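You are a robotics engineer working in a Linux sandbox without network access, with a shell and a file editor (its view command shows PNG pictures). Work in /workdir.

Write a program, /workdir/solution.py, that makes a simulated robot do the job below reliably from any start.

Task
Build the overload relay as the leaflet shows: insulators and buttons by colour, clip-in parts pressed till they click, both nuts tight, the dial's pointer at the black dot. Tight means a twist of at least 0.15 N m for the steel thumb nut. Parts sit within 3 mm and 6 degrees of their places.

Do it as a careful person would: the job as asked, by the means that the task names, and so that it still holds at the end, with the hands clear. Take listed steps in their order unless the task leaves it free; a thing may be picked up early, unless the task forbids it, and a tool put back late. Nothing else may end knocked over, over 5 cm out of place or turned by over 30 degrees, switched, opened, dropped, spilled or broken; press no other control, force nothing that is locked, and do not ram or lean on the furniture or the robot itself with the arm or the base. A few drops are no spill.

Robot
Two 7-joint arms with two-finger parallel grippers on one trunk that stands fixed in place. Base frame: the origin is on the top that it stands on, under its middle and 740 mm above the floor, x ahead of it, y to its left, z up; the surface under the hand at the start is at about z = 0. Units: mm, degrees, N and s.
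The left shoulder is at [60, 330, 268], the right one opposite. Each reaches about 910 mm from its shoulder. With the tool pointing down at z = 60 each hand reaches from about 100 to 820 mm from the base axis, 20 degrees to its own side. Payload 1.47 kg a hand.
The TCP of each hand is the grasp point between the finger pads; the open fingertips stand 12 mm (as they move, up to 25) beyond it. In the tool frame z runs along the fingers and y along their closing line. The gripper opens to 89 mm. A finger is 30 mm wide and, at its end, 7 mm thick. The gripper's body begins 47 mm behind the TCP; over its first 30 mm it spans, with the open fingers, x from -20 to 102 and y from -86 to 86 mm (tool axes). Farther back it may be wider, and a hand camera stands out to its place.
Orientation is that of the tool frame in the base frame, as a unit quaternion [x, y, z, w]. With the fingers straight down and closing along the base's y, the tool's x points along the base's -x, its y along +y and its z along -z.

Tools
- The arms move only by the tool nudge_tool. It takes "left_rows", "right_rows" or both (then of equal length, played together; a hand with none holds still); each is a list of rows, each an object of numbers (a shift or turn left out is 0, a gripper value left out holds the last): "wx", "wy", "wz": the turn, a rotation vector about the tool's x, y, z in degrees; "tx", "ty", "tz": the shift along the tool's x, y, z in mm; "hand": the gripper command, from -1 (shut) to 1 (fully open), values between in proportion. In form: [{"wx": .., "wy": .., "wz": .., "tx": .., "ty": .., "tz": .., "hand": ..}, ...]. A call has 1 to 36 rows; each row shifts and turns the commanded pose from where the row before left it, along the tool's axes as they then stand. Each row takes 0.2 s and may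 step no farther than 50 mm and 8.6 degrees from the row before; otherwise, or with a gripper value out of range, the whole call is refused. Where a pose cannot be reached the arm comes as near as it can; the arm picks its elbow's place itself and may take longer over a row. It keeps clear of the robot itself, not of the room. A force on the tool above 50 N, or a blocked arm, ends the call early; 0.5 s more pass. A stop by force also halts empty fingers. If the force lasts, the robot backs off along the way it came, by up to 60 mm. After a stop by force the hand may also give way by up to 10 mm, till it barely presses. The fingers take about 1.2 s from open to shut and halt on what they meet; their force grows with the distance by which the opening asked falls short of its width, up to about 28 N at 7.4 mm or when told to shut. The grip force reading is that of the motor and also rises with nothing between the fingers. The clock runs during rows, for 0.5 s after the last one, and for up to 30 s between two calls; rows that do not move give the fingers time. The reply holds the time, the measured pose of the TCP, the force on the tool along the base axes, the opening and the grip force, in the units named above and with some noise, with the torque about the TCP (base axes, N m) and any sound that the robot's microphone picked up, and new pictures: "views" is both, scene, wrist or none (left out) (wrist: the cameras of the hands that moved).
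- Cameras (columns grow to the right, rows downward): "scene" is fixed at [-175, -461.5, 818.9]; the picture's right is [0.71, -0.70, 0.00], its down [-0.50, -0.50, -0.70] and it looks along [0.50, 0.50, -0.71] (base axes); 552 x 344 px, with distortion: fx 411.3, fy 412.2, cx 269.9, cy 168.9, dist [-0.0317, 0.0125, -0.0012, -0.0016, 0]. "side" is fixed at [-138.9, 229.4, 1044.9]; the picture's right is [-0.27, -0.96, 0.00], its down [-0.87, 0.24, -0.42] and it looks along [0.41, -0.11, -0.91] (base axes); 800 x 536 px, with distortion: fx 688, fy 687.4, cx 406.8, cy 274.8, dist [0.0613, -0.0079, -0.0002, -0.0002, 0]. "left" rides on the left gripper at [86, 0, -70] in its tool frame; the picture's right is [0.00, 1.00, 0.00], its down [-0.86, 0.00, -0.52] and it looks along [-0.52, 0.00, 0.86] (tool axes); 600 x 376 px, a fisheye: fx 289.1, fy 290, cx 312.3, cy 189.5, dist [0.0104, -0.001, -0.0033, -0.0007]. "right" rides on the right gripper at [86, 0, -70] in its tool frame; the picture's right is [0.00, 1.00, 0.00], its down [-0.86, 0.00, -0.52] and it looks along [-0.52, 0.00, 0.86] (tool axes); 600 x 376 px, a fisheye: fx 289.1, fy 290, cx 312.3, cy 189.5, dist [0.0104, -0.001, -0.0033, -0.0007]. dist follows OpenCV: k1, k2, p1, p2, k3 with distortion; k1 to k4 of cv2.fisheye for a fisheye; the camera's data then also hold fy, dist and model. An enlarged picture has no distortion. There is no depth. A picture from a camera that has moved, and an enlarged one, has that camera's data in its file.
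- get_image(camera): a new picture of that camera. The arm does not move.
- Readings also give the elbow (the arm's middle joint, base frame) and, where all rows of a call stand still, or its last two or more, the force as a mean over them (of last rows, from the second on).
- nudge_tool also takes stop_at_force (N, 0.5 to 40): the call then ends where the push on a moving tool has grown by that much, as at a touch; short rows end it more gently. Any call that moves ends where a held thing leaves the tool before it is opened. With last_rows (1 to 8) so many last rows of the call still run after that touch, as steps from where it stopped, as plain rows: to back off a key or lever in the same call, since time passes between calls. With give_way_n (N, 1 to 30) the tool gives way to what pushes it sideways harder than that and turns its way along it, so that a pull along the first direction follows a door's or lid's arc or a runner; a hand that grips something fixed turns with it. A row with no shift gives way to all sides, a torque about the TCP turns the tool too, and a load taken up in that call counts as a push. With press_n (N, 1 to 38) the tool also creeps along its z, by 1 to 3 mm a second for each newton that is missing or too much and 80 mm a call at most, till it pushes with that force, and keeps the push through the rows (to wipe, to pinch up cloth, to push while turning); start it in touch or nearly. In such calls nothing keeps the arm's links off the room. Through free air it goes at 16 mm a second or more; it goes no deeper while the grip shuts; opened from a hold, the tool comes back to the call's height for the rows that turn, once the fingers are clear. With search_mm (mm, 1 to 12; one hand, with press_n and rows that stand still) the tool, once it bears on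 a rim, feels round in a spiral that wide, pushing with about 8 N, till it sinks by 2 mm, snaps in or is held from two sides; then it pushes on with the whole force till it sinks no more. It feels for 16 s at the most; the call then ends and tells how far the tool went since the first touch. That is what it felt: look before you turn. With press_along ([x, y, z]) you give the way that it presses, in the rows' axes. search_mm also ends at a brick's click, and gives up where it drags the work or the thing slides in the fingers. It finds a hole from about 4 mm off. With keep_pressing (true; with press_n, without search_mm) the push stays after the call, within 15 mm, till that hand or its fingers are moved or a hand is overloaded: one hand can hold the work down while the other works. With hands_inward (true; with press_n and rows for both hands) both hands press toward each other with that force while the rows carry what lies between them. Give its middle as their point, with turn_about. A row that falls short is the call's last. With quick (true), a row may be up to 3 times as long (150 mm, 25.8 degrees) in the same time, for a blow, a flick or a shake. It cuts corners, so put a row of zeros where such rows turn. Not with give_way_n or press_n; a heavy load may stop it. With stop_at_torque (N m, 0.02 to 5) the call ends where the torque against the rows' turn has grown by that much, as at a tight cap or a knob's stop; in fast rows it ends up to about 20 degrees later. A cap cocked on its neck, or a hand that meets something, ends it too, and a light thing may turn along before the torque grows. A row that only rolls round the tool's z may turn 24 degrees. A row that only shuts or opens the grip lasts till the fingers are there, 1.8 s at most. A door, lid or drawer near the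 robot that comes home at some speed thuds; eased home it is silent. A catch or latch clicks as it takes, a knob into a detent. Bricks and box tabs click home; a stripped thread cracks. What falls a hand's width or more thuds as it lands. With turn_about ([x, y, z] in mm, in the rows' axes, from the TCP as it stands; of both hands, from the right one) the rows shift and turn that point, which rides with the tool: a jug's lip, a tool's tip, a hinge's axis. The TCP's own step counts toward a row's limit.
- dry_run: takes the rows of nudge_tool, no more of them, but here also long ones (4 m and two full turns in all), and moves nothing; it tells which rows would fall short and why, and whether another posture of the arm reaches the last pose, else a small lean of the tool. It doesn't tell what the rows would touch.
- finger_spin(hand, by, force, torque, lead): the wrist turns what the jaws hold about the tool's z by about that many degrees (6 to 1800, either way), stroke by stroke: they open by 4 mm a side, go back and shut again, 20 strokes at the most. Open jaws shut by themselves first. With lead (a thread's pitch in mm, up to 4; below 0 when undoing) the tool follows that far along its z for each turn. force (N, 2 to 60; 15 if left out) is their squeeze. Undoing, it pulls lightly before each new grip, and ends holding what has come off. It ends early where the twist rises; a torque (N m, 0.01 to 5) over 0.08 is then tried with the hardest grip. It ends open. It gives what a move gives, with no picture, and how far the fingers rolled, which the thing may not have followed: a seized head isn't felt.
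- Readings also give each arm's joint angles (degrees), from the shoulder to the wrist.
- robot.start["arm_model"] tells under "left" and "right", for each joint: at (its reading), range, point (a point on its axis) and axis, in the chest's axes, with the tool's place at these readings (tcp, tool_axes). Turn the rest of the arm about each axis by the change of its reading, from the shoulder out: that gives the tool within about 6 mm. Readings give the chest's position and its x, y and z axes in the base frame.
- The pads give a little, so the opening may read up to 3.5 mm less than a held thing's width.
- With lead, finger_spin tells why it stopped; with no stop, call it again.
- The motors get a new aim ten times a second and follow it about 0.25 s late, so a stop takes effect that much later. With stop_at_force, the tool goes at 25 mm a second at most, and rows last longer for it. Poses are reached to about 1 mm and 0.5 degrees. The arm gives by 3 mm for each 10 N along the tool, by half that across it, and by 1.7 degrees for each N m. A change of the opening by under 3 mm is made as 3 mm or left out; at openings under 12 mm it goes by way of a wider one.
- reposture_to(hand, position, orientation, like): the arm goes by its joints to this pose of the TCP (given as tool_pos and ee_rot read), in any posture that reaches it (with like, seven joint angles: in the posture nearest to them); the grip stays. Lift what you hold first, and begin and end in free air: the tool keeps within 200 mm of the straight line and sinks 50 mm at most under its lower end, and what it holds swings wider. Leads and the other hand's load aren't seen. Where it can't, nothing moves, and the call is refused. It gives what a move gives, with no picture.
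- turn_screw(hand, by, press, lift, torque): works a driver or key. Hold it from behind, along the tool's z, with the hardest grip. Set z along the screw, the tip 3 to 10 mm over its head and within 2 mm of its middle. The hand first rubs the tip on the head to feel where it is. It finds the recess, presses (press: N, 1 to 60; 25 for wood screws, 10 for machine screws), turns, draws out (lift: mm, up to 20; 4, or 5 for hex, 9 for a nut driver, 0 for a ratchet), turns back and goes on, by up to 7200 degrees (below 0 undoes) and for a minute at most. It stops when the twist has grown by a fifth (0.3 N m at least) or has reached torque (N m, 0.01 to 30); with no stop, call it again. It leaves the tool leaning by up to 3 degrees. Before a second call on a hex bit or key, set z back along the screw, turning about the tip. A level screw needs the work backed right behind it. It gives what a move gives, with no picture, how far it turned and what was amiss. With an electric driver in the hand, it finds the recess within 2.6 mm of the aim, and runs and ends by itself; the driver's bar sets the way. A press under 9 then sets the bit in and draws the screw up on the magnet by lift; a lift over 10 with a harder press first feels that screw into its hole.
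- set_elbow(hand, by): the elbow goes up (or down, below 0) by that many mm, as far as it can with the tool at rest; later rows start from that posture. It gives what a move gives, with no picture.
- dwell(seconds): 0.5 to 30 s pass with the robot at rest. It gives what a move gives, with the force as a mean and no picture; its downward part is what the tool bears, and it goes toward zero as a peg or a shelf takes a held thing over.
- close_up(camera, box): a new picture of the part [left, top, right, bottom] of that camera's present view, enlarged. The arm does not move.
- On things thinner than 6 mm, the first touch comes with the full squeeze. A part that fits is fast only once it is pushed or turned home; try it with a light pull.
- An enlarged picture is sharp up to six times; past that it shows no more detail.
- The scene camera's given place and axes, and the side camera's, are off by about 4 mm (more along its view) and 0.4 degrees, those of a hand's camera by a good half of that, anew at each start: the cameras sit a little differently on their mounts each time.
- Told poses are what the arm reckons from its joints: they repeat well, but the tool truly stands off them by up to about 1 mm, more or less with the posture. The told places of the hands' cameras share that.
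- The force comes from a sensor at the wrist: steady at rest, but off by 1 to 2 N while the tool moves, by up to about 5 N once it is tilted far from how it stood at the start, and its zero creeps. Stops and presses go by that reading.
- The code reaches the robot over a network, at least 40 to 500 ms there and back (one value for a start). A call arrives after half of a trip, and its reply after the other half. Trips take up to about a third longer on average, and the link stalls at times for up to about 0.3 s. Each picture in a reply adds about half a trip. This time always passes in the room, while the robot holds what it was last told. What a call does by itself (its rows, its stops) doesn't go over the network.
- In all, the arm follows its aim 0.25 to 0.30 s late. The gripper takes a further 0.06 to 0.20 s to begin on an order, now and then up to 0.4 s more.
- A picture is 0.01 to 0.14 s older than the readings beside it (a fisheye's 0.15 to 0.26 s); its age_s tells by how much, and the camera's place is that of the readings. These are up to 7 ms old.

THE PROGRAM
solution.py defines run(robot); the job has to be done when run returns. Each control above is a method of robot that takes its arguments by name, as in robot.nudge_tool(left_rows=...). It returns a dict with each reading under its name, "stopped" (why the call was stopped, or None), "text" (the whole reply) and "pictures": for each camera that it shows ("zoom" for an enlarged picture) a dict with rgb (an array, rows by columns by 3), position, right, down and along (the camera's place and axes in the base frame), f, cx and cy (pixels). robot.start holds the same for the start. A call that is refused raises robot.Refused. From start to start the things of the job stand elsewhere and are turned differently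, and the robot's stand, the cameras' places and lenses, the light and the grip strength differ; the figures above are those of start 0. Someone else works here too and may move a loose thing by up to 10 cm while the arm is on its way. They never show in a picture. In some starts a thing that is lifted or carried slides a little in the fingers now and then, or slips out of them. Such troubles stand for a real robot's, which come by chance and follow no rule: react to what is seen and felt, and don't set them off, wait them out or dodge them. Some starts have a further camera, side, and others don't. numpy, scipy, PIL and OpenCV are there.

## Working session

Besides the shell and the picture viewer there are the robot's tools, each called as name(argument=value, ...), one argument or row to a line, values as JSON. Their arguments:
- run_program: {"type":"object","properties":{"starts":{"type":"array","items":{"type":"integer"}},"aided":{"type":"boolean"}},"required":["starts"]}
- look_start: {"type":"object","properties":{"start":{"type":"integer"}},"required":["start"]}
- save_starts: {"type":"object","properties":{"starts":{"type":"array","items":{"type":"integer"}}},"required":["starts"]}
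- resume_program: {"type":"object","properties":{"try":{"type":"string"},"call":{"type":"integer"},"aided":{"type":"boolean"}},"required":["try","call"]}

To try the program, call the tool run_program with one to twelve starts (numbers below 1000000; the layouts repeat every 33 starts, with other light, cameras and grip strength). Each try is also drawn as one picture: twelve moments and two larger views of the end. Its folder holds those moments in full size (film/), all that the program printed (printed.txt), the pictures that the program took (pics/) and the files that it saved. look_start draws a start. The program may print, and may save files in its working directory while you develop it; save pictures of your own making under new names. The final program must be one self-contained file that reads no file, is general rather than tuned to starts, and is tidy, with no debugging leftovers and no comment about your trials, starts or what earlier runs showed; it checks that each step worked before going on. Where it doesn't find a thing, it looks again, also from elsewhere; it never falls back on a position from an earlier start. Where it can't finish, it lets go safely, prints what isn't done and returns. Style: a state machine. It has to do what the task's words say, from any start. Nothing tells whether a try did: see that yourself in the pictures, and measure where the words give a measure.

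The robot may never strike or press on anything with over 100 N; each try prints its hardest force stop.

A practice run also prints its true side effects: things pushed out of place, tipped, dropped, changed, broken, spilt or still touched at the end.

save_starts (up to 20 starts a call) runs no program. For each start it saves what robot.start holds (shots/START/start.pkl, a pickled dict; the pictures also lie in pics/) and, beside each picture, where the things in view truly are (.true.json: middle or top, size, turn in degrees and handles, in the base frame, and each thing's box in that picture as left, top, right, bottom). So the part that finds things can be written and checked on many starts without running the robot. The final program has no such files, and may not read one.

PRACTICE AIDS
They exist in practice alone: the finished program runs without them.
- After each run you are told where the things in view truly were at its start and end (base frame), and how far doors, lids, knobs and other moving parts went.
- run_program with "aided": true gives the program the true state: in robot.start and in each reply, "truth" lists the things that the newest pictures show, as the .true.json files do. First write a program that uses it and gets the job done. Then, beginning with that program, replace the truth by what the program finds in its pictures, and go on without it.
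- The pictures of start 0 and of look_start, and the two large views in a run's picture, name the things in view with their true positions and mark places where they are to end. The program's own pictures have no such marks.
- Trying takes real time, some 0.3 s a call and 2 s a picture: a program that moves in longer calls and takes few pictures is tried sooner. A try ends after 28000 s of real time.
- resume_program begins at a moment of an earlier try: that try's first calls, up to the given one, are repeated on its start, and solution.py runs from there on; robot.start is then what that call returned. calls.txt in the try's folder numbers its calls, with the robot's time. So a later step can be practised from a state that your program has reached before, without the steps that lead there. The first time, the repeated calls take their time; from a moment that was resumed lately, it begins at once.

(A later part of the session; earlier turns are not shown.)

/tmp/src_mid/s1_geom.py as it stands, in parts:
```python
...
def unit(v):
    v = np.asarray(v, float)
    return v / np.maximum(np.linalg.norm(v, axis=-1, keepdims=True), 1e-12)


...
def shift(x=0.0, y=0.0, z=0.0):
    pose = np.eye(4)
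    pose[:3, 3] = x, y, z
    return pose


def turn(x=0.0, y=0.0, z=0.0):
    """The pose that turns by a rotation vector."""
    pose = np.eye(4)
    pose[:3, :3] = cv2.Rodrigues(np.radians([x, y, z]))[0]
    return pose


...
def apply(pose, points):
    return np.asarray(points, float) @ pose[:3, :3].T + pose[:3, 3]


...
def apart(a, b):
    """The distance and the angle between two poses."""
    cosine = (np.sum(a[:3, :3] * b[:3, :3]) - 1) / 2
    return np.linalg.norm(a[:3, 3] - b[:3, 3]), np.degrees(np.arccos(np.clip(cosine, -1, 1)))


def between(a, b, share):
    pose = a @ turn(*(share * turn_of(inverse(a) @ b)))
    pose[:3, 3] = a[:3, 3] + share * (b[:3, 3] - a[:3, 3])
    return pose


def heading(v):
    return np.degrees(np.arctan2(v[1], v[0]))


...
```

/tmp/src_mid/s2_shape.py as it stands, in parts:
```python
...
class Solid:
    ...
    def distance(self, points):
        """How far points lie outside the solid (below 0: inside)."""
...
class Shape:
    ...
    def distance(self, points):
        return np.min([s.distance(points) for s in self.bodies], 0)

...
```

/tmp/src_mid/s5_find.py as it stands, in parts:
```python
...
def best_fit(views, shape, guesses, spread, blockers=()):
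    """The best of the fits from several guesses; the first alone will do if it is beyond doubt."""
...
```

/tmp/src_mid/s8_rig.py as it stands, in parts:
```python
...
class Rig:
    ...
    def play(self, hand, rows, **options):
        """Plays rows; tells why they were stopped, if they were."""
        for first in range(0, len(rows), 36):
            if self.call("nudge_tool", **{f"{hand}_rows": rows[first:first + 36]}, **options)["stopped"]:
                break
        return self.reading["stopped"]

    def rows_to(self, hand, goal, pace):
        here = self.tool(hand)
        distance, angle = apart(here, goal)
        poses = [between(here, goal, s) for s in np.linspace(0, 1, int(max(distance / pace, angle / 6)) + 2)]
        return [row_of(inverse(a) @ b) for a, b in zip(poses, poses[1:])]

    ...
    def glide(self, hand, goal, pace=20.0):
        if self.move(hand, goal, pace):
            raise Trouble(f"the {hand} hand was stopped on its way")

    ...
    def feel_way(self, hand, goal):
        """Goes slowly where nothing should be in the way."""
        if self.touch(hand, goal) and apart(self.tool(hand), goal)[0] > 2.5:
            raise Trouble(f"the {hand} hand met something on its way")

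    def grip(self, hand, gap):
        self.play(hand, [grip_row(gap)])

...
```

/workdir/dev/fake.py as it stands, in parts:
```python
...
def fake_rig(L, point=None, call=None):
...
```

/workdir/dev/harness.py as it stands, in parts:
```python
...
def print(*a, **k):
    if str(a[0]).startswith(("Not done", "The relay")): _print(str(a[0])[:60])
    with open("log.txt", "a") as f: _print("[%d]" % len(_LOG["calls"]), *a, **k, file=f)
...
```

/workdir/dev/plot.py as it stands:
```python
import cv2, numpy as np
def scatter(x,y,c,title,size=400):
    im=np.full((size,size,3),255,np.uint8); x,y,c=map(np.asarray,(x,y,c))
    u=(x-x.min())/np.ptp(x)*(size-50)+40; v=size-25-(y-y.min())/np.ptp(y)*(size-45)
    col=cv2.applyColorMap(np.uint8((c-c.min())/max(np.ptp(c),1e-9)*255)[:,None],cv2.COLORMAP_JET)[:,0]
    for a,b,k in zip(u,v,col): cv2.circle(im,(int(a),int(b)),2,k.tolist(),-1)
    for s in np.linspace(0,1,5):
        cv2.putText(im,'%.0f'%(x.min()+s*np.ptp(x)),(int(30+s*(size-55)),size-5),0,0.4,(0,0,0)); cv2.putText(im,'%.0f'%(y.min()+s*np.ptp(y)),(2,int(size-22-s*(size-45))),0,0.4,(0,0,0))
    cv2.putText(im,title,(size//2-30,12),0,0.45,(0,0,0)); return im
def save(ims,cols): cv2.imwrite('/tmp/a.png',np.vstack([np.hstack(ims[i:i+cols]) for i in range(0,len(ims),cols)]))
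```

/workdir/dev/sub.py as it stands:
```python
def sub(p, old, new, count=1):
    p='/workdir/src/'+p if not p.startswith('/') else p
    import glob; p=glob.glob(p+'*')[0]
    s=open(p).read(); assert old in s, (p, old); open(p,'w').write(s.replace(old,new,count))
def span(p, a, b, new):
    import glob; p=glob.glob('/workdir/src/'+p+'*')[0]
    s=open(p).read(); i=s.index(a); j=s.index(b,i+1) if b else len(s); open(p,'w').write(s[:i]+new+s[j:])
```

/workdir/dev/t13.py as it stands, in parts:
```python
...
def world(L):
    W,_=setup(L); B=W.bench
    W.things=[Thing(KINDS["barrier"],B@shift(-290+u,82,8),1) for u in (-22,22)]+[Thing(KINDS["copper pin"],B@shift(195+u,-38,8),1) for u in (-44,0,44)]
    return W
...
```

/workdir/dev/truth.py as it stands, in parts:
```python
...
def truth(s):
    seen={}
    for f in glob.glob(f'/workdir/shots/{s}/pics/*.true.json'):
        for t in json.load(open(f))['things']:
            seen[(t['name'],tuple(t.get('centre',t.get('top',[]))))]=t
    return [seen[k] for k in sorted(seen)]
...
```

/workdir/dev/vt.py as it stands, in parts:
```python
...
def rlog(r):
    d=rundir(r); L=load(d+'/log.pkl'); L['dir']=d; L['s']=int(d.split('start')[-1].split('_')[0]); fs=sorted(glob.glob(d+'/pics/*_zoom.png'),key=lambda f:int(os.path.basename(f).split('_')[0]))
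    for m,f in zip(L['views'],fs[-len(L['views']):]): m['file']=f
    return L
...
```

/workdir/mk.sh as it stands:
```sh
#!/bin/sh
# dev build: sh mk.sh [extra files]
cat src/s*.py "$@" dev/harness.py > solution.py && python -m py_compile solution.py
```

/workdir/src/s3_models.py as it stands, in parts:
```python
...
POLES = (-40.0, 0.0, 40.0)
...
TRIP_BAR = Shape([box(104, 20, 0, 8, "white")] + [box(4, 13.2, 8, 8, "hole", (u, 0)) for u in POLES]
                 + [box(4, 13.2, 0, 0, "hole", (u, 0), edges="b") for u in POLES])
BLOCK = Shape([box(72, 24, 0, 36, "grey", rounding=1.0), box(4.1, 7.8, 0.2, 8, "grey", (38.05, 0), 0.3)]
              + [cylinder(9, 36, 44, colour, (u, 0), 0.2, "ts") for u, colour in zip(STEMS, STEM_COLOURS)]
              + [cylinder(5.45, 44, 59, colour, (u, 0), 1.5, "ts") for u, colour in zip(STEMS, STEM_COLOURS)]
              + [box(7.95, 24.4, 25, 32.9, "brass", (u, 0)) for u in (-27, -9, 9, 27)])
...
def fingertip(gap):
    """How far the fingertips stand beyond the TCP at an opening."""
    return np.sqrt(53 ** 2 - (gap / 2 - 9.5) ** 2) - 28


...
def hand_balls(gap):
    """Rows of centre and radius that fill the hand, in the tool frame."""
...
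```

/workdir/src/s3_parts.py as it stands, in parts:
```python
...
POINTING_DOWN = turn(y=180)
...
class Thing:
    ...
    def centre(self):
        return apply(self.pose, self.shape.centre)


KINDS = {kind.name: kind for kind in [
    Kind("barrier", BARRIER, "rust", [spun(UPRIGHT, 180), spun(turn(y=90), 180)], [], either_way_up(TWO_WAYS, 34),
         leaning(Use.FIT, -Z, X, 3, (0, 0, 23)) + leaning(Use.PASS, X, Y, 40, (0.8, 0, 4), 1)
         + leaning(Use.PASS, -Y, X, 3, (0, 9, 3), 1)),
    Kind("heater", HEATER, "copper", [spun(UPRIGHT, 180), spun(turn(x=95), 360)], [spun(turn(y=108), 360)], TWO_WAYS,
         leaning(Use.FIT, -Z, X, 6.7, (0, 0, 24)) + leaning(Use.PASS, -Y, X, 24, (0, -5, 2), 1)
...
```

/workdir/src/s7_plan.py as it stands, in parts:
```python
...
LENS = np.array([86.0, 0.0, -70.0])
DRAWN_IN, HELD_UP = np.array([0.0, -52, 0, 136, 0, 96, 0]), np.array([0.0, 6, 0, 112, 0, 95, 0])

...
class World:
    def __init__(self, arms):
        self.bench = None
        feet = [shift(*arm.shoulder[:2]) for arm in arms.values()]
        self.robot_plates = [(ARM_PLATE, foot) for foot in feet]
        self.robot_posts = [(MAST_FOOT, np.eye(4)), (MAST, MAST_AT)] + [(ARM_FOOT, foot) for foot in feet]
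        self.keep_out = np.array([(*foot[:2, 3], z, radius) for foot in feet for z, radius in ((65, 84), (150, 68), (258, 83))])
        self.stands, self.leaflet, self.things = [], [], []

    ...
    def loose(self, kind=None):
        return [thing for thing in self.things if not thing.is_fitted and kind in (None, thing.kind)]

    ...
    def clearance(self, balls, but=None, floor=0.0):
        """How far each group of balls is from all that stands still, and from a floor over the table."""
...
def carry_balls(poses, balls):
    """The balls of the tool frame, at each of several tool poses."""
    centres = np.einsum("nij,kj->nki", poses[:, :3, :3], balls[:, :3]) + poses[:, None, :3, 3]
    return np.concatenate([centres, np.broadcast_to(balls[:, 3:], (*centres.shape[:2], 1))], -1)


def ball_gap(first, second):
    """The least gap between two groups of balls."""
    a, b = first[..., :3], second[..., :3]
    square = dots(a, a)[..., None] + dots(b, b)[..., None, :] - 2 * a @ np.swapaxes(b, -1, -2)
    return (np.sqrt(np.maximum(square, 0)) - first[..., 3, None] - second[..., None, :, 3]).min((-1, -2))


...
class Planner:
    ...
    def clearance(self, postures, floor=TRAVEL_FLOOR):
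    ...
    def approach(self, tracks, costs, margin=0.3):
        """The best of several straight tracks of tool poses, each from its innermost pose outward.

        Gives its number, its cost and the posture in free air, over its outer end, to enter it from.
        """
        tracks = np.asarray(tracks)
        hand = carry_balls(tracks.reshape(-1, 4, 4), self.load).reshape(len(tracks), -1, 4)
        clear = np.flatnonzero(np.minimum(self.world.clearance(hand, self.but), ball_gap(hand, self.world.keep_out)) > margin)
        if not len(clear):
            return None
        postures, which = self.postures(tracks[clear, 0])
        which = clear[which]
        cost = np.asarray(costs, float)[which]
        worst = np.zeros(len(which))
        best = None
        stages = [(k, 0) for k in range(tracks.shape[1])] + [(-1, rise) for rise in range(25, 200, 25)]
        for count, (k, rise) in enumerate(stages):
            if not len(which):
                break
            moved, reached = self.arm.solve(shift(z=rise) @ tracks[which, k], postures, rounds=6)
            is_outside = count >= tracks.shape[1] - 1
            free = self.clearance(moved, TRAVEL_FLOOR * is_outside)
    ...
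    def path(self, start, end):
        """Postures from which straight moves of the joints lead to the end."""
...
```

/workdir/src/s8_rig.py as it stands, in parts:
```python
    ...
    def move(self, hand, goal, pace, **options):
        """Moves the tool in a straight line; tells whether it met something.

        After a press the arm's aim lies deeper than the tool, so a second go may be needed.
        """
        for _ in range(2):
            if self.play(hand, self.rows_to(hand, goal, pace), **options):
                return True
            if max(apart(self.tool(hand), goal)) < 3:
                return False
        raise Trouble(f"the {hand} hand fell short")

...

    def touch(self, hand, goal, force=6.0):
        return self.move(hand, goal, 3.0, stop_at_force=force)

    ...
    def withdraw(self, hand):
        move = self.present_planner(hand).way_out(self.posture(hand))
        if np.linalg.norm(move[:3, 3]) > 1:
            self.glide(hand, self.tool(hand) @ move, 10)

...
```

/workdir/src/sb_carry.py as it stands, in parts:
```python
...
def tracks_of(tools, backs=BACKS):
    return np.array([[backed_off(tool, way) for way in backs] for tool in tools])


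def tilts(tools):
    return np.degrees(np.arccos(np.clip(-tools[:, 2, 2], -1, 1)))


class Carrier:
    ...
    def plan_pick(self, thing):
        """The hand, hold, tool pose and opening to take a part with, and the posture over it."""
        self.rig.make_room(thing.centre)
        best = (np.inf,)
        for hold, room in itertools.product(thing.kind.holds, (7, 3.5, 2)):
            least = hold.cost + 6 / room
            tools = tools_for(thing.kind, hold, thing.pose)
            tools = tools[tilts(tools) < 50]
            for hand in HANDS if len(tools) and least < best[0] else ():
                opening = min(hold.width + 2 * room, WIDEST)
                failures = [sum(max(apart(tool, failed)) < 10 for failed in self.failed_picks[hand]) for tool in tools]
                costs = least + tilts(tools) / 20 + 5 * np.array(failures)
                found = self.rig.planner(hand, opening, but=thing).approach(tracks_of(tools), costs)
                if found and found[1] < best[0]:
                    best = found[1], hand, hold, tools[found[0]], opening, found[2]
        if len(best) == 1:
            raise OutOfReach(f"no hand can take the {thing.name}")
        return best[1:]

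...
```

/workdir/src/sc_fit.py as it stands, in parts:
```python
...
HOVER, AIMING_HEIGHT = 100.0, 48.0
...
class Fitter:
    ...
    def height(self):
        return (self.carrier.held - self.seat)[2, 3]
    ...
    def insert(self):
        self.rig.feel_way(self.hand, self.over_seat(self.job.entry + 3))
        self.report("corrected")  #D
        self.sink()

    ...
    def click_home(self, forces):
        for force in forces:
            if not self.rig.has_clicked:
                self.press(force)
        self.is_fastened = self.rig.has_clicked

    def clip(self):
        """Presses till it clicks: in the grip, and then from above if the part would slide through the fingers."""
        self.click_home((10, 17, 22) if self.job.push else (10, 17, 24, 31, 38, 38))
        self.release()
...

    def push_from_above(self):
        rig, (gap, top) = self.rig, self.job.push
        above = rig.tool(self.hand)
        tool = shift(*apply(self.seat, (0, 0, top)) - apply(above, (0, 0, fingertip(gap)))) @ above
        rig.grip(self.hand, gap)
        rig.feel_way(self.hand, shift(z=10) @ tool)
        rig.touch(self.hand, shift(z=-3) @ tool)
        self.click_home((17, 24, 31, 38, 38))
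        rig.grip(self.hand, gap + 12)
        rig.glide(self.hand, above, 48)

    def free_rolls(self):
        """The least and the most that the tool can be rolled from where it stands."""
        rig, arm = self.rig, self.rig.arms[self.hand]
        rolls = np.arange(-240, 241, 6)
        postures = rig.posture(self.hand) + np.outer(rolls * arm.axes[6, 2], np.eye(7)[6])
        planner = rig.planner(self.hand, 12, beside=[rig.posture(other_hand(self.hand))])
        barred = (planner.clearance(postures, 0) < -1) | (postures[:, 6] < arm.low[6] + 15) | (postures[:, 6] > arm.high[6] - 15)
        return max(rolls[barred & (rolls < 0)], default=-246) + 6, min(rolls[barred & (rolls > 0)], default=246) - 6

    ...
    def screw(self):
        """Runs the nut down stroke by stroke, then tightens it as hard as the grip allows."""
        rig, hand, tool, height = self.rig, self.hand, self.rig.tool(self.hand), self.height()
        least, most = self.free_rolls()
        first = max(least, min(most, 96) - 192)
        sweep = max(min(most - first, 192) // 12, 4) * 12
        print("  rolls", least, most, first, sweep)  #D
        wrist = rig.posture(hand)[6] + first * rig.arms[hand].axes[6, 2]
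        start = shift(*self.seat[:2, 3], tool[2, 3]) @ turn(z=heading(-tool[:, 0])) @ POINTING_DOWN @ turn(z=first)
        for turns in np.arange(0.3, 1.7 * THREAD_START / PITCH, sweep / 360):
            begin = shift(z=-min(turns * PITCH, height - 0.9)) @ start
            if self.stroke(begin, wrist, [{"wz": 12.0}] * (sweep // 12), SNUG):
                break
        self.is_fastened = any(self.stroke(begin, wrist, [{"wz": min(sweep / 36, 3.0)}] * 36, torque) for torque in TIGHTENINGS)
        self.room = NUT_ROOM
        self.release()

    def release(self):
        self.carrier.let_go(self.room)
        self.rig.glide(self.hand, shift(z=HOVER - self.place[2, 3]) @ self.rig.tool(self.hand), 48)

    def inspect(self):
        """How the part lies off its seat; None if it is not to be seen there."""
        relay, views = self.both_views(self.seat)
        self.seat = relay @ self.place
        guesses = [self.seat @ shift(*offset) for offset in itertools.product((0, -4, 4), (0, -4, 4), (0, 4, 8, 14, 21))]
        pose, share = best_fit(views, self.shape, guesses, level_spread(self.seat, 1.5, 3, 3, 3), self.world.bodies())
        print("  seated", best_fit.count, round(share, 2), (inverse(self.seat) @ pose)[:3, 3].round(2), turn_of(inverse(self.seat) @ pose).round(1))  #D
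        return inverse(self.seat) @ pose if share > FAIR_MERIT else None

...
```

```bash
cd /workdir && cat dev/t32.py; cat dev/truth.py; cat dev/t7.py | head -40; cat dev/fake.py | head -80
```

```text
from vt import *
from plot import *
D=rlog('/workdir/runs/036_start127')['probe']+rlog('/workdir/runs/037_start127')['probe']
S=[d for d in D if "body" in d[2]]
H=np.array([carry_balls(T[None],hand_balls(gp))[0] for gp,T,_,_ in S]); H[:,:,:2]-=(60,-330)
def model(p,full=False):
    K=p.reshape(-1,4)
    d=(np.linalg.norm(H[:,:,None,:3]-K[:,:3],axis=3)-H[:,:,3,None]-K[:,3])
    return (d.min((1,2)),d.min(1).argmin(1),d.min(2).argmin(1)) if full else d.min((1,2))
rng=np.random.default_rng(0)
for K in ([(14,0,60,70),(0,0,150,62),(-30,0,50,60)],):
    best=min((least_squares(model,np.ravel(K)+rng.normal(size=4*len(K))*3*(t>0),loss='soft_l1',f_scale=1) for t in range(3)),key=lambda r:r.cost)
    e,w,b=model(best.x,True); print(np.percentile(e,[0,2,25,75,98,100]).round(1)); print(np.c_[best.x.reshape(-1,4),np.bincount(w,minlength=len(K))].round(1))
P=np.array([d[3] for d in S])
e2,w2,b2=model(np.array([(14,0,61,70),(0,0,150,68.)]),True)
save([scatter(P[:,0],e,w,'fit'),scatter(P[:,0],e2,b2,'simple')],2)
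import json,glob,pickle
def truth(s):
    seen={}
    for f in glob.glob(f'/workdir/shots/{s}/pics/*.true.json'):
        for t in json.load(open(f))['things']:
            seen[(t['name'],tuple(t.get('centre',t.get('top',[]))))]=t
    return [seen[k] for k in sorted(seen)]
def start(s): return pickle.load(open(f'/workdir/shots/{s}/start.pkl','rb'))
from vt import *
from truth import *
import json
def frame(s):
    T=truth(s); p=np.mean([t['centre'] for t in T if t['name']=='copper pin'],0); b=np.mean([t['centre'] for t in T if 'barrier' in t['name']],0)
    yaw=heading(p-b)-heading([195+289.5,-38-83])
    return shift(p[0],p[1],p[2]-35)@turn(z=yaw)@shift(-195,38)
def proj(P,X):
    v=(X-P['position'])@np.array([P['right'],P['down'],P['along']]).T
    f=v[...,:2]/np.maximum(v[...,2:],1); r2=np.minimum((f**2).sum(-1,keepdims=True),2); d=P['dist']
    return f*(1+d[0]*r2+d[1]*r2*r2)*[P['f'],P['fy']]+[P['cx'],P['cy']]
if __name__=='__main__':
    from scipy.optimize import least_squares
    P=json.load(open('../runs/004_start0/pics/002_zoom.json')); P['rgb']=np.zeros((538,800,3),np.uint8); v=View(P); F=frame(0)
    def corners(x): return apply(shift(x[0],x[1],2)@turn(z=x[2])@turn(x=x[3]),[(-x[4]/2,x[5],0),(x[4]/2,x[5],0),(x[4]/2,0,0),(-x[4]/2,0,0)])
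    r=least_squares(lambda x:(v.project(apply(F,corners(x)))-[(36,162),(637,13),(697,386),(189,531)]).ravel(),[0,170,0,60,400,300]); print(r.x.round(1),r.fun.round(1),corners(r.x).round())
    ims=[];L=[]
    for s in [1,2,4,6,8,11,14,20,23,25,12,17,21,28,31]:
        F=frame(s); P=start(s)['pictures']['side']
        u,w=np.meshgrid(np.arange(-700,700,3.6),np.arange(600,-500,-3.6)); im=P['rgb'].copy()
        cv2.polylines(im,[proj(P,apply(F,corners(r.x))).astype(np.int32)],True,(255,0,0),2)
        ims.append(cv2.remap(im,proj(P,apply(F,np.stack([u,w,0*u],-1))).astype(np.float32),None,1)); L.append(s)
        cv2.line(ims[-1],(0,int(200/3.6)),(400,int(200/3.6)),(0,255,0),1)
    sheet(ims,'/tmp/a.png',5,None,L)
    rel={}
    for s in range(33):
        for t in truth(s): rel.setdefault(t['name'],[]).append([*apply(inverse(frame(s)),t['centre']),t['tilt']])
    for n,a in rel.items(): a=np.array(a); print(n,a.min(0).round(),a.max(0).round(),(a[:,3]>0).sum(),len(a), (a[:,2]>15).sum())
from vt import *
import pickle
class FakeRobot:
    class Refused(Exception): pass
def fake_rig(L, point=None, call=None):
    r=FakeRobot(); r.start=dict(L["start"], pictures={h: dict(p, rgb=np.zeros((376, 600, 3), np.uint8)) for h, p in L["start"]["pictures"].items()})
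    rig=Rig(r); scout=Scout(rig); W=rig.world
    S=pickle.loads(L['points'][point or max(L['points'])])
    rig.mounts, rig.whites, rig.rests = S["mounts"], S["whites"], S["rests"]; scout.set_bench(S["bench"]); W.leaflet = [(LEAFLET, p) for p in S["leaflet"]]
    for n, p, m, f in S["things"]:
        W.things.append(Thing(KINDS[n], p, m)); W.things[-1].is_fitted = f
    rig.reading=L['calls'][(call or len(L['calls']))-1][2]
    return rig,scout
def fake_held(run,call,name,width):
    L=rlog('/workdir/runs/'+run); c=call
    while L['calls'][c-1][0]=='close_up': c-=1
    rig,scout=fake_rig(L,max(p for p in L['points'] if p<=call),c); W=rig.world
    m=[m for m in L['views'] if m['call']==call][0]; h=m['hand']; pose=max(m['fits'],key=lambda f:f[3])[1]
    W.things=[t for t in W.things if t.is_fitted]+[Thing(KINDS[n],p) for n,p in m['things'] if not any(t.is_fitted and np.allclose(t.pose,p) for t in W.things)]
    car=Carrier(rig); k=KINDS[name]
    car.hand,car.thing,car.hold=h,Thing(k,pose),[x for x in k.holds if x.width==width][0]; rig.loads[h]=(k.shape,inverse(m['tool'])@pose); car.grasp=inverse(rig.loads[h][1])
    return L,rig,car
```

```bash
cd /workdir && ls runs/033_start127 runs/034_start127 runs/035_start127 runs/036_start127; for r in 033 034 035; do echo == $r; cat runs/${r}_*/printed.txt | tail -22 | cut -c1-220; tail -12 runs/${r}_*/calls.txt | cut -c1-260; done
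```

```text
runs/033_start127:
calls.txt
film
film.png
printed.txt
solution.py

runs/034_start127:
calls.txt
film
film.png
printed.txt
solution.py

runs/035_start127:
calls.txt
film
film.png
log.pkl
log.txt
printed.txt
solution.py

runs/036_start127:
calls.txt
film
film.png
log.pkl
log.txt
printed.txt
solution.py
== 033
start [240.3, -86.8, 56.8] [0.757, -0.653, -0.001, -0.002] [-1.5, 2.0, 23.6] [64.6, 13.6, 2.0, 131.6, -1.0, 35.0, -14.1] None 807.9
open [240.2, -86.3, 56.8] [0.757, -0.653, -0.001, -0.002] [-0.3, 0.0, -0.4] [64.4, 13.5, 2.2, 131.7, -1.1, 35.0, -14.1] None 810.0
reposture [240.2, -86.3, 56.9] [0.757, -0.653, -0.001, -0.002] [-0.2, -0.1, -0.2] [64.4, 13.5, 2.2, 131.7, -1.1, 35.0, -14.1] None 810.8
up3 [240.2, -86.2, 59.6] [0.757, -0.653, -0.001, -0.002] [0.0, -0.2, -0.4] [64.4, 13.1, 2.2, 131.7, -1.0, 35.5, -14.2] None 811.6
up20 [240.4, -86.3, 80.1] [0.757, -0.653, -0.001, -0.002] [-0.1, 0.3, -0.7] [64.1, 10.4, 2.5, 131.1, -0.9, 38.7, -14.3] None 812.4
up60 [240.2, -86.5, 139.7] [0.757, -0.653, -0.001, -0.002] [-0.4, -0.1, -0.6] [63.5, 3.7, 3.2, 128.0, -0.4, 48.5, -14.6] None 813.4
556 794.9 s close_up
557 797.1 s nudge_tool
558 799.0 s nudge_tool
559 801.3 s nudge_tool
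560 803.5 s nudge_tool
561 805.7 s nudge_tool
562 807.9 s nudge_tool
563 810.0 s nudge_tool
564 810.8 s reposture_to
565 811.6 s nudge_tool
566 812.4 s nudge_tool
567 813.4 s nudge_tool
== 034
eased [240.0, -85.8, 56.8] [0.7, -2.4, 0.6] None 810.1
open [239.4, -84.4, 55.6] [-0.2, -0.3, -0.6] None 811.3
up20 [238.7, -84.6, 75.1] [-0.4, 0.1, -0.7] None 812.1
--pressed [241.1, -87.9, 55.1] [0.0, 0.7, 22.2] None 819.6
open [240.8, -87.5, 55.3] [-0.3, -0.2, 0.0] None 821.3
elbow [240.8, -87.4, 55.2] [-0.1, 0.0, 0.0] None 822.2
up20 [238.6, -80.5, 61.2] [0.0, 0.1, -0.2] None 823.0
--pressed [240.5, -86.8, 55.1] [-1.8, 0.9, 22.9] None 830.5
open [240.5, -86.5, 55.3] [-0.3, 0.0, -0.2] None 832.6
up20 give [240.7, -86.4, 75.0] [-0.5, 0.0, -0.6] None 834.0
--pressed [240.9, -86.9, 54.2] [-1.8, 0.8, 22.7] None 841.8
open [240.1, -86.5, 55.1] [-1.3, -1.0, 1.5] None 843.8
up20 stop [240.5, -86.1, 55.1] [-1.3, 0.7, 1.7] stopped in row 2 (left hand): the force on the tool changed by as much as was asked; the commanded pose now lies on the row's line, as far along as the tool got 844.9
576 826.1 s nudge_tool
577 828.3 s nudge_tool
578 830.5 s nudge_tool
579 832.6 s nudge_tool
580 834.0 s nudge_tool
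581 834.8 s reposture_to
582 835.8 s nudge_tool
583 837.2 s nudge_tool
584 839.5 s nudge_tool
585 841.8 s nudge_tool
586 843.8 s nudge_tool
587 844.9 s nudge_tool
== 035
[526] eased [240.3, -86.8, 56.8] [-1.6, 1.9, 23.7] None 808.7
[527] open [240.2, -86.3, 56.8] [-0.3, 0.0, -0.2] None 810.4
[528] up3 [240.7, -85.5, 54.7] [2.0, -0.2, 13.2] None 811.2
[529] up80 [237.5, -82.2, 126.2] [0.6, 0.0, -0.4] None 812.6
Traceback (most recent call last):
  File "solution.py", line 2517, in run
    _run(rec)
    ~~~~^^^^^
  File "solution.py", line 2427, in run
    rig.travel("left", P[pl.strain(P).argmin()])
                         ~~~~~~~~~~~~~~~~~~~^^
ValueError: attempt to get argmin of an empty sequence

556 797.0 s close_up
557 799.2 s nudge_tool
558 801.2 s nudge_tool
559 803.5 s nudge_tool
560 805.7 s nudge_tool
561 807.9 s nudge_tool
562 807.9 s nudge_tool
563 808.7 s nudge_tool
564 810.4 s nudge_tool
565 811.2 s nudge_tool
566 812.6 s nudge_tool
567 813.7 s dwell
```

```bash
cd /workdir && cat runs/033_start127/solution.py | head -30; cat runs/034_start127/solution.py | head -40; cat runs/034_start127/printed.txt | head -30 | cut -c1-200
```

```text
import numpy as np
def run(robot):
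    r=robot.start
    def show(t): print(t, r['left_tool_pos'], r['left_ee_rot'], r['left_force'], r['left_joint angles'], r['stopped'], r['time_s'])
    show('start')
    r=robot.nudge_tool(left_rows=[{'hand':-0.6}]); show('open')
    r=robot.reposture_to(hand='left',position=r['left_tool_pos'],orientation=r['left_ee_rot'],like=r['left_joint angles']); show('reposture')
    r=robot.nudge_tool(left_rows=[{'tz':-3}]); show('up3')
    r=robot.nudge_tool(left_rows=[{'tz':-20}]); show('up20')
    r=robot.nudge_tool(left_rows=[{'tz':-30}]*2); show('up60')
import numpy as np
def run(robot):
    r=robot.start
    def show(t): print(t, r['left_tool_pos'], r['left_force'], r['stopped'], r['time_s'])
    def again():
        nonlocal r
        r=robot.reposture_to(hand='left',position=[240.2, -86.3, 80],orientation=s['left_ee_rot'],like=s['left_joint angles'])
        r=robot.nudge_tool(left_rows=[{'tz':11.5}]*2)
        r=robot.nudge_tool(left_rows=[{'hand':-1}])
        for f in (10,24): r=robot.nudge_tool(left_rows=[{}]*8,press_n=f,give_way_n=2)
        show('--pressed')
    s=r
    r=robot.nudge_tool(left_rows=[{}]*8,press_n=1,give_way_n=2); show('eased')
    r=robot.nudge_tool(left_rows=[{'hand':-0.6}]); show('open')
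    r=robot.nudge_tool(left_rows=[{'tz':-20}]); show('up20')
    again()
    r=robot.nudge_tool(left_rows=[{'hand':-0.6}]); show('open')
    r=robot.set_elbow(hand='left',by=1); show('elbow')
    r=robot.nudge_tool(left_rows=[{'tz':-20}]); show('up20')
    again()
    r=robot.nudge_tool(left_rows=[{'hand':-0.6}]); show('open')
    r=robot.nudge_tool(left_rows=[{'tz':-5}]*4,give_way_n=2); show('up20 give')
    again()
    r=robot.nudge_tool(left_rows=[{'hand':-0.6}]); show('open')
    r=robot.nudge_tool(left_rows=[{'tz':-5}]*4,stop_at_force=6); show('up20 stop')
eased [240.0, -85.8, 56.8] [0.7, -2.4, 0.6] None 810.1
open [239.4, -84.4, 55.6] [-0.2, -0.3, -0.6] None 811.3
up20 [238.7, -84.6, 75.1] [-0.4, 0.1, -0.7] None 812.1
--pressed [241.1, -87.9, 55.1] [0.0, 0.7, 22.2] None 819.6
open [240.8, -87.5, 55.3] [-0.3, -0.2, 0.0] None 821.3
elbow [240.8, -87.4, 55.2] [-0.1, 0.0, 0.0] None 822.2
up20 [238.6, -80.5, 61.2] [0.0, 0.1, -0.2] None 823.0
--pressed [240.5, -86.8, 55.1] [-1.8, 0.9, 22.9] None 830.5
open [240.5, -86.5, 55.3] [-0.3, 0.0, -0.2] None 832.6
up20 give [240.7, -86.4, 75.0] [-0.5, 0.0, -0.6] None 834.0
--pressed [240.9, -86.9, 54.2] [-1.8, 0.8, 22.7] None 841.8
open [240.1, -86.5, 55.1] [-1.3, -1.0, 1.5] None 843.8
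up20 stop [240.5, -86.1, 55.1] [-1.3, 0.7, 1.7] stopped in row 2 (left hand): the force on the tool changed by as much as was asked; the commanded pose now lies on the row's line, as far along as the 
```

```bash
cd /workdir && cp -r src /tmp/src_before_fix && PYTHONPATH=dev python - <<'EOF'
from sub import *
sub('s8','''        """Moves the tool in a straight line; tells whether it met something.

        After a press the arm's aim lies deeper than the tool, so a second go may be needed.
        """
''','''        """Moves the tool in a straight line; tells whether it met something."""
''')
sub('s8','''    def touch(self, hand, goal, force=6.0):''','''    def back_off(self, hand, goal, pace):
        """Draws the tool away. A press leaves the arm's aim off the tool; a first step that gives way mends that."""
        here = self.tool(hand)
        self.play(hand, self.rows_to(hand, between(here, goal, 6 / apart(here, goal)[0]), 4), give_way_n=5)
        self.glide(hand, goal, pace)

    def touch(self, hand, goal, force=6.0):''')
sub('s8','''            self.glide(hand, self.tool(hand) @ move, 10)''','''            self.back_off(hand, self.tool(hand) @ move, 10)''')
span('sc','    def push_from_above(self):','    def free_rolls(self):','''    def upright_tool(self, z):
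        """The tool, turned as it is, but pointing straight down at the seat."""
        return shift(*self.seat[:2, 3], z) @ turn(z=heading(-self.rig.tool(self.hand)[:, 0])) @ POINTING_DOWN

    def push_from_above(self):
        rig, (gap, top) = self.rig, self.job.push
        above, tool = rig.tool(self.hand), self.upright_tool(self.seat[2, 3] + top + fingertip(gap))
        rig.grip(self.hand, gap)
        rig.feel_way(self.hand, shift(z=25) @ tool)
        rig.touch(self.hand, shift(z=-3) @ tool)
        if (rig.tool(self.hand) - tool)[2, 3] < 10:
            self.click_home((17, 24, 31, 38, 38))
        rig.grip(self.hand, gap + 12)
        rig.back_off(self.hand, above, 20)

''')
sub('sc','''        start = shift(*self.seat[:2, 3], tool[2, 3]) @ turn(z=heading(-tool[:, 0])) @ POINTING_DOWN @ turn(z=first)''','''        start = self.upright_tool(rig.tool(hand)[2, 3]) @ turn(z=first)''')
sub('sc','''        rig, hand, tool, height = self.rig, self.hand, self.rig.tool(self.hand), self.height()''','''        rig, hand, height = self.rig, self.hand, self.height()''')
sub('sc','''        self.rig.glide(self.hand, shift(z=HOVER - self.place[2, 3]) @ self.rig.tool(self.hand), 48)''','''        self.rig.back_off(self.hand, shift(z=HOVER - self.place[2, 3]) @ self.rig.tool(self.hand), 20)''')
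sub('sc','''        print("  seated", best_fit.count''','''        if len(views) == 1:
            ray = apply(pose, self.shape.centre) - views[0].eye
            doubt = 0.35 * np.linalg.norm(ray) / self.shape.reach
            pose = shift(*unit(ray) * np.clip(unit(ray) @ (self.seat - pose)[:3, 3], -doubt, doubt)) @ pose
        print("  seated", best_fit.count''')
sub('sc','''        """How the part lies off its seat; None if it is not to be seen there."""''','''        """How the part lies off its seat; None if it is not to be seen there. One camera alone hardly tells its distance."""''')
sub('s3_m','''edges="b") for u in POLES])
BLOCK''','''edges="b") for u in POLES], leeway=2)
BLOCK''')
sub('s7','''        self.keep_out = np.array([(*foot[:2, 3], z, radius) for foot in feet for z, radius in ((65, 84), (150, 68), (258, 83))])''','''        self.keep_out = np.concatenate(carry_balls(np.array(feet), BODY_BALLS))''')
sub('s7','''DRAWN_IN, HELD_UP =''','''BODY_BALLS = np.array([(14.0, 0, 61, 70), (-20, 0, 62, 70), (0, 0, 150, 68), (0, 0, 258, 83)])
DRAWN_IN, HELD_UP =''')
sub('s7','''        clear = np.flatnonzero(np.minimum(self.world.clearance(hand, self.but), ball_gap(hand, self.world.keep_out)) > margin)
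''','''        from_body = ball_gap(hand, self.world.keep_out)
        clear = np.flatnonzero(np.minimum(self.world.clearance(hand, self.but), from_body) > margin)
''')
sub('s7','''        cost = np.asarray(costs, float)[which]
''','''        cost = (costs + np.maximum(10 - from_body, 0) / 2)[which]
''')
sub('sb','max(apart(tool, failed)) < 10','max(apart(tool, failed)) < 25')
EOF
cat src/s2_shape.py | sed -n 60,146p; grep -n leeway src/*.py | cut -c1-170
```

```text
        else:
            near, far = near.max(1), far.min(1)
        return np.where((near < far) & (far > 0), near, np.inf)

    def distance(self, points):
        """How far points lie outside the solid (below 0: inside)."""
        q = np.abs(points - self.centre)
        if self.is_round:
            q = np.stack([np.hypot(q[..., 0], q[..., 1]), q[..., 2]], -1) - self.half[1:]
        else:
            q = q - self.half
        return np.linalg.norm(np.maximum(q, 0), axis=-1) + np.minimum(q.max(-1), 0)


def box(width, depth, z0, z1, colour=None, at=(0, 0), rounding=0.0, edges="tbs"):
    """edges tells which are looked for in pictures: those of the top, the bottom, the sides."""
    return Solid(False, (width, depth), (z0, z1), at, colour, rounding, edges)


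def cylinder(diameter, z0, z1, colour=None, at=(0, 0), rounding=0.0, edges="tbs"):
    return Solid(True, (diameter, diameter), (z0, z1), at, colour, rounding, edges)


class Shape:
    """Solids joined to one thing; leeway is how much more room than its size it is given."""

    def __init__(self, solids, spacing=2.0, leeway=0.0):
        self.solids, self.leeway = solids, leeway
        self.bodies = [s for s in solids if not s.is_mark]
        samples = [s.edge_samples(spacing) for s in solids]
        self.owner = np.concatenate([np.full(len(rows), k) for k, rows in enumerate(samples)]).astype(int)
        self.point, self.tangent, self.first, self.second = np.concatenate(samples).transpose(1, 0, 2)
        self.is_flank = ~self.first.any(1)
        self.is_mark = np.array([s.is_mark for s in solids])[self.owner]
        self.radius = np.where(self.is_flank, np.array([s.half[0] for s in solids])[self.owner],
                               np.array([s.rounding for s in solids])[self.owner])
        self.low = np.min([s.centre - s.half for s in solids], 0)
        self.high = np.max([s.centre + s.half for s in solids], 0)
        self.corners = np.array(list(itertools.product(*zip(self.low, self.high))))
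        self.centre = (self.low + self.high) / 2
        self.reach = np.linalg.norm(self.high - self.low) / 2

    def outline(self, eye):
        """The edge points that face an eye, and their numbers."""
        sight = unit(self.point - eye)
        facing = -np.stack([dots(self.first, sight), dots(self.second, sight)])
        across = unit(np.cross(self.tangent, sight))
        middle = unit(self.first + self.second)
        across[dots(across, middle) < 0] *= -1
        rim = (facing.max(0) > 0) & (facing.min(0) < 0.02)
        crease = (facing.min(0) > 0.15) & (self.radius < 0.45)
        keep = np.where(self.is_mark, facing[0] > 0.2, rim | crease | self.is_flank)
        keep &= np.abs(dots(self.tangent, sight)) < 0.95
        points = self.point + self.radius[:, None] * np.where(crease[:, None], middle, across)
        return points[keep], np.flatnonzero(keep)

    def hides(self, eye, points, grow=0.0):
        rays = points - eye
        hidden = np.zeros(len(points), bool)
        for solid in self.bodies:
            hidden |= solid.entry(eye, rays, 0.1 + 0.45 * solid.rounding - grow) < 1
        return hidden

    def first_hit(self, eye, points):
        """The number of the solid that an eye sees toward each point; -1 where it sees none."""
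        rays = points - eye
        depths = np.array([s.entry(eye, rays, 0.15 * s.rounding) for s in self.solids])
        return np.where(np.isfinite(depths.min(0)), depths.argmin(0), -1)

    def distance(self, points):
        return np.min([s.distance(points) for s in self.bodies], 0)

    def lowest(self, pose):
        """The height of its lowest point."""
        up = pose[2, :3]
        depths = [s.half[0] * np.hypot(*up[:2]) + s.half[2] * abs(up[2]) if s.is_round else s.half @ np.abs(up)
                  for s in self.bodies]
        return pose[2, 3] + min(s.centre @ up - depth for s, depth in zip(self.bodies, depths))

    def balls(self):
        """Rows of centre and radius that roughly fill its bounding box."""
        radius = max(5.0, np.min(self.high - self.low) / 2)
        inner = np.maximum((self.high - self.low) / 2 - 0.7 * radius, 0)
        axes = [np.linspace(-h, h, int(1.5 * h / radius) + 2) for h in inner]
        return np.array([(*(self.centre + p), radius) for p in itertools.product(*axes)])


src/s2_shape.py:84:    """Solids joined to one thing; leeway is how much more room than its size it is given."""
src/s2_shape.py:86:    def __init__(self, solids, spacing=2.0, leeway=0.0):
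src/s2_shape.py:87:        self.solids, self.leeway = solids, leeway
src/s3_models.py:35:LEAFLET = Shape([box(420, 300, -3, 0, "white", (0, 150), edges="")], leeway=8)
src/s3_models.py:41:                   box(184, 58, 100, 120, at=(-21, 0), edges="")], leeway=4)
src/s3_models.py:42:MAST = Shape([cylinder(42, 0, 900, edges="")], leeway=8)
src/s3_models.py:51:                 + [box(4, 13.2, 0, 0, "hole", (u, 0), edges="b") for u in POLES], leeway=2)
src/s3_models.py:88:    return Shape(solids, leeway=0.8)
src/s7_plan.py:85:                free[near] = np.minimum(free[near], distance - shape.leeway)
src/s7_plan.py:117:        hidden |= shape.hides(apply(inverse(pose), eye), apply(inverse(pose), points), 0.7 + shape.leeway)
src/s9_sight.py:120:                entry = solid.entry(eye, local, -shape.leeway)
```

```bash
cd /workdir/dev && cat > t33.py <<'EOF'
from fake import *
import sys,time
for run in ('032_start105','032_start128','032_start147'):
    L=rlog('/workdir/runs/'+run)
    pts=sorted(L['points'])
    for p in pts:
        S=pickle.loads(L['points'][p])
        if sum(f for *_,f in S['things'])>=14: break
    c=p
    while L['calls'][c-1][0]=='close_up': c-=1
    rig,scout=fake_rig(L,p,c); W=rig.world; car=Carrier(rig)
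    for t in W.loose(KINDS['thumb nut']):
        d=t.centre[:2]-rig.arms['right'].shoulder[:2]
        t0=time.time()
        try:
            hand,hold,tool,opening,post=car.plan_pick(t)
            g=ball_gap(carry_balls(tracks_of([tool])[0],hand_balls(opening)).reshape(-1,4),W.keep_out)
            print(run,t.centre.round(),round(np.linalg.norm(d)),round(heading(d)),hand,hold.use,round(hold.cost,1),tilts(tool[None]).round(),opening,post.round(),'gap',g.round(1),round(time.time()-t0,1))
        except OutOfReach as e: print(run,t.centre.round(),round(np.linalg.norm(d)),round(heading(d)),e,round(time.time()-t0,1))
EOF
python t33.py; python - <<'EOF'
import sys; sys.path.insert(0,'/workdir/dev')
from truth import *
import numpy as np
for s in (6,39,72,138,171,204,237,270,303,336):
    print(s,[(t['centre'],round(float(np.hypot(t['centre'][0]-60,t['centre'][1]+330))),round(np.degrees(np.arctan2(t['centre'][1]+330,t['centre'][0]-60)))) for t in truth(s) if 'nut' in t['name']])
EOF
```

```text
032_start105 [ 351. -341.    1.] 291 -2 right Use.FIT 0.0 [1.] 35.3 [ -2. -22.  -0. 163.  -1.  38.  12.] gap 151.2 0.3
032_start105 [  53. -255.    1.] 76 96 left Use.MOVE 12.0 [36.] 35.3 [ 102.   13.  -14.  142.  -19.  -11. -161.] gap 0.6 2.8
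032_start128 [ 165. -300.   -0.] 109 16 left Use.MOVE 8.0 [24.] 35.3 [70. 50. -1. 66. 24. 73. 61.] gap 15.4 2.5
032_start128 [ 169. -441.   -0.] 156 -45 right Use.FIT 4.0 [12.] 35.3 [ -74.  -14.    3.  159. -163.  -41. -130.] gap 9.7 1.7
032_start147 [ 153. -363.    2.] 99 -19 left Use.MOVE 8.0 [24.] 28.3 [72. 56. -1. 53. 25. 74. 79.] gap 0.4 3.6
032_start147 [ 150. -322.    2.] 90 5 left Use.MOVE 8.0 [24.] 35.3 [72. 55. -0. 59. 24. 76. 64.] gap 2.2 2.8
6 [([52.0, -255.0, -1.0], 75, 96), ([350.0, -341.0, -1.0], 290, -2)]
39 [([52.0, -255.0, 1.0], 75, 96), ([350.0, -341.0, 1.0], 290, -2)]
72 [([52.0, -255.0, 2.0], 75, 96), ([350.0, -341.0, 2.0], 290, -2)]
138 [([52.0, -255.0, 2.0], 75, 96), ([350.0, -341.0, 2.0], 290, -2)]
171 [([52.0, -255.0, 0.0], 75, 96), ([350.0, -341.0, 0.0], 290, -2)]
204 [([52.0, -255.0, 1.0], 75, 96), ([350.0, -341.0, 1.0], 290, -2)]
237 [([52.0, -255.0, 3.0], 75, 96), ([350.0, -341.0, 3.0], 290, -2)]
270 [([52.0, -255.0, 6.0], 75, 96), ([350.0, -341.0, 6.0], 290, -2)]
303 [([52.0, -255.0, 0.0], 75, 96), ([350.0, -341.0, 0.0], 290, -2)]
336 [([52.0, -255.0, 5.0], 75, 96), ([350.0, -341.0, 5.0], 290, -2)]
```

```bash
cd /workdir && grep -n CHECKPOINT runs/032_start105/log.txt | tail -8; cat resume.py; cat dev/e6.py; cat sum.sh ev.sh
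```

```text
294:[740] CHECKPOINT 12
317:[806] CHECKPOINT 13
333:[842] CHECKPOINT 14
364:[931] CHECKPOINT 15
368:[942] CHECKPOINT 15
372:[946] CHECKPOINT 15
376:[951] CHECKPOINT 15
380:[956] CHECKPOINT 15
# python resume.py RUNDIR CALL [JOBS] : appends the checkpoint of that call to solution.py
import pickle,sys,base64
L=pickle.load(open('runs/'+sys.argv[1]+'/log.pkl','rb')); c=int(sys.argv[2])
open('solution.py','a').write('\nimport base64\n_STATE=dict(_pickle.loads(base64.b64decode(%r)),call=%d,count=%d)\n'%(base64.b64encode(L['points'][c]),c,int((sys.argv+[0])[3])))


def run(robot):
    B = Builder(robot)
    if not _STATE: return B.run()
    first = restore(B.rig, B.scout)
    B.jobs = B.jobs[first:]; B.is_oriented = True
    if _STATE.get("count"):
        choose = B.choose
        B.choose = lambda: State.DONE if len(JOBS) - len(B.jobs) >= first + _STATE["count"] else choose()
    B.run(State.CHOOSE)
#!/bin/sh
# sh sum.sh RUNNUMBER : troubles and outcome per start
for d in runs/$1_*; do echo "== $d"; grep -E "^\[[0-9]+\] ([A-Z_]+: |Not done|The relay|real |CHECKPOINT)|Error" $d/log.txt | awk '/CHECKPOINT/{j=$3;next}{print "j" j, $0}' | cut -c1-120 | head -${2:-14}; done
#!/bin/sh
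# sh ev.sh RUNDIR from to : events
awk -v a=$2 -v b=$3 '{c=substr($1,2)+0} c>=a && c<=b' runs/$1/log.txt | grep -vE "text:|CHECKPOINT|gap |in hand|seen |calib|dropped on|fixture (left|right)|REFUSED|offered|forces" | sed -E 's/^(\[[0-9]+\] pick[^[]*)\[.*/\1/; s/ +/ /g' | cut -c1-110
```

```bash
cd /workdir && sh mk.sh dev/e6.py && python resume.py 032_start105 931 4
```

```text
(no output)
```

resume_program(
  try="032_start105",
  call=931,
)

```text
start 105: the program ran to its end; ended at 1421 s after 42 calls; force stops 0; side effects: none; picture: runs/039_start105/film.png
truly, at the start (base frame, mm): red insulator middle [30.0, -205.0, 8.0], turned 47.0 degrees; yellow insulator middle [92.0, -224.0, 8.0], turned 7.0 degrees; blue insulator middle [211.0, -274.0, 2.0], turned 83.0 degrees; red phase barrier middle [359.0, 251.0, 21.0], turned -85.0 degrees; red phase barrier middle [363.0, 207.0, 21.0], turned -85.0 degrees; white trip bar middle [162.0, 157.0, 0.0], turned -83.0 degrees; grey relay cover middle [403.0, -230.0, 15.0], turned -118.0 degrees; bimetal heater middle [395.0, -53.0, 5.0], turned -177.0 degrees; copper pin middle [279.0, -221.0, 31.0], turned -85.0 degrees; bimetal heater middle [218.0, 195.0, 5.0], turned -127.0 degrees; copper pin middle [283.0, -265.0, 31.0], turned -85.0 degrees; bimetal heater middle [341.0, 80.0, 5.0], turned 111.0 degrees; copper pin middle [287.0, -308.0, 31.0], turned -85.0 degrees; grey contact block middle [457.0, 169.0, 8.0], turned 177.0 degrees; steel thumb nut middle [52.0, -255.0, 2.0], turned -22.0 degrees; steel thumb nut middle [350.0, -341.0, 2.0], turned -165.0 degrees
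truly, at the end (base frame, mm): red insulator middle [258.0, -30.0, 43.0], turned -54.0 degrees; yellow insulator middle [261.0, -70.0, 43.0], turned -175.0 degrees; blue insulator middle [264.0, -110.0, 44.0], turned -137.0 degrees; red phase barrier middle [296.0, -48.0, 28.0], turned -85.0 degrees; red phase barrier middle [300.0, -88.0, 28.0], turned -85.0 degrees; white trip bar middle [298.0, -64.0, 59.0], turned 92.0 degrees; grey relay cover middle [316.0, -65.0, 55.0], turned -86.0 degrees; bimetal heater middle [294.0, -27.0, 33.0], turned -86.0 degrees; copper pin middle [258.0, -30.0, 38.0], turned -146.0 degrees; bimetal heater middle [298.0, -67.0, 33.0], turned 95.0 degrees; copper pin middle [261.0, -70.0, 38.0], turned -83.0 degrees; bimetal heater middle [301.0, -107.0, 33.0], turned -85.0 degrees; copper pin middle [264.0, -110.0, 39.0], turned -5.0 degrees; grey contact block middle [338.0, -66.0, 40.0], turned -85.0 degrees; steel thumb nut middle [52.0, -255.0, 2.0], turned -22.0 degrees; steel thumb nut middle [334.0, -9.0, 69.0], turned -145.0 degrees
Not done: thumb nut, red button, blue button, dial
```

```bash
cd /workdir && ls runs | tail -4; ls runs/032_start105; cat runs/039_start105/log.txt | cut -c1-160 | head -40; grep -n "seated\|CHECKPOINT" runs/032_start105/log.txt | cut -c1-120; sh sum.sh 032 | sed -n '/start105/,/==/p'
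```

```text
035_start127
036_start127
037_start127
039_start105
calls.txt
film
film.png
log.pkl
log.txt
pics
printed.txt
solution.py
[932] CHECKPOINT 15
[932] pick thumb nut left MOVE 21.3 12.0 35.3 [ 102.   13.  -14.  142.  -19.  -11. -161.]
[942]   seen 0.8 [0.17 0.63 1.  ] [0.54 2.13]
[944] PICK: the left hand fell short
[944]    text: None None
[953] found thumb nut [  53.4 -254.7    1.4] [ 0. -0.  1.] 0.99
[955] CHECKPOINT 15
[955] CHOOSE: no hand can take the thumb nut
[955]    text: None None
[958] found thumb nut [  53.4 -254.7    1.4] [ 0. -0.  1.] 0.99
[960] CHECKPOINT 15
[960] CHOOSE: no hand can take the thumb nut
[960]    text: None None
[963] found thumb nut [  53.4 -254.6    1.4] [ 0. -0.  1.] 0.99
[965] CHECKPOINT 15
[965] CHOOSE: no hand can take the thumb nut
[965]    text: None None
[968] found thumb nut [  53.4 -254.7    1.4] [ 0. -0.  1.] 1.0
[970] CHECKPOINT 15
[970] CHOOSE: no hand can take the thumb nut
[970]    text: None None
[973] Not done: thumb nut, red button, blue button, dial
[973] real 78 s, cpu 24 s, calls 973, pictures 17
27:[76] CHECKPOINT 0
42:[109]   seated 1 1.0 [-0.18  0.57  0.14] [ 0. -0. -0.]
43:[109] CHECKPOINT 1
58:[144]   seated 1 0.99 [-0.27  0.87  0.1 ] [ 0.3 -0.   0. ]
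59:[144] CHECKPOINT 2
70:[186] CHECKPOINT 2
95:[248]   seated 1 0.86 [0.16 0.39 0.12] [ 0.4 -0.2  0.1]
96:[248] CHECKPOINT 3
122:[318]   seated 1 0.91 [0.02 0.15 0.27] [ 0.4 -0.1 -0. ]
123:[318] CHECKPOINT 4
149:[382]   seated 1 0.84 [-0.24  0.16  0.37] [0.1 0.5 0.4]
150:[382] CHECKPOINT 5
165:[424]   seated 1 0.99 [-0.71  0.45  0.2 ] [ 0.5  0.1 -0.1]
166:[424] CHECKPOINT 6
194:[491]   seated 1 0.92 [-0.09 -0.13  0.32] [-0.3  0.2 -0.1]
195:[491] CHECKPOINT 7
213:[532]   seated 1 0.93 [-0.07 -0.44 -1.16] [-0.1  0.2  0.2]
214:[532] CHECKPOINT 8
232:[577]   seated 1 0.95 [ 0.06  0.32 -0.12] [0.2 0.3 0.3]
233:[577] CHECKPOINT 9
250:[621]   seated 1 0.94 [ 0.06  0.14 -0.2 ] [ 0.2 -0.1  0.2]
251:[621] CHECKPOINT 10
266:[661]   seated 1 0.9 [ 0.09 -0.07 -0.29] [-0.   0.2 -0.1]
267:[661] CHECKPOINT 11
278:[705] CHECKPOINT 11
293:[740]   seated 1 0.86 [0.21 0.   0.34] [ 0.  -0.1  0.1]
294:[740] CHECKPOINT 12
316:[806]   seated 1 0.85 [ 0.24 -0.35  0.1 ] [ 0.3  0.3 -0.1]
317:[806] CHECKPOINT 13
332:[842]   seated 1 0.84 [ 0.22  0.09 -0.15] [-0.   0.  -0.2]
333:[842] CHECKPOINT 14
363:[931]   seated 45 0.71 [ 0.29 -0.25  0.45] [-0.7 -1.6  0.8]
364:[931] CHECKPOINT 15
368:[942] CHECKPOINT 15
372:[946] CHECKPOINT 15
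376:[951] CHECKPOINT 15
380:[956] CHECKPOINT 15
== runs/032_start105
j15 [931] CHOOSE: no hand can take the thumb nut
j15 [942] CHOOSE: no hand can take the thumb nut
j15 [946] CHOOSE: no hand can take the thumb nut
j15 [951] CHOOSE: no hand can take the thumb nut
j15 [956] CHOOSE: no hand can take the thumb nut
j15 [959] Not done: thumb nut, red button, blue button, dial
j15 [959] real 1628 s, cpu 117 s, calls 959, pictures 270
== runs/032_start112
```

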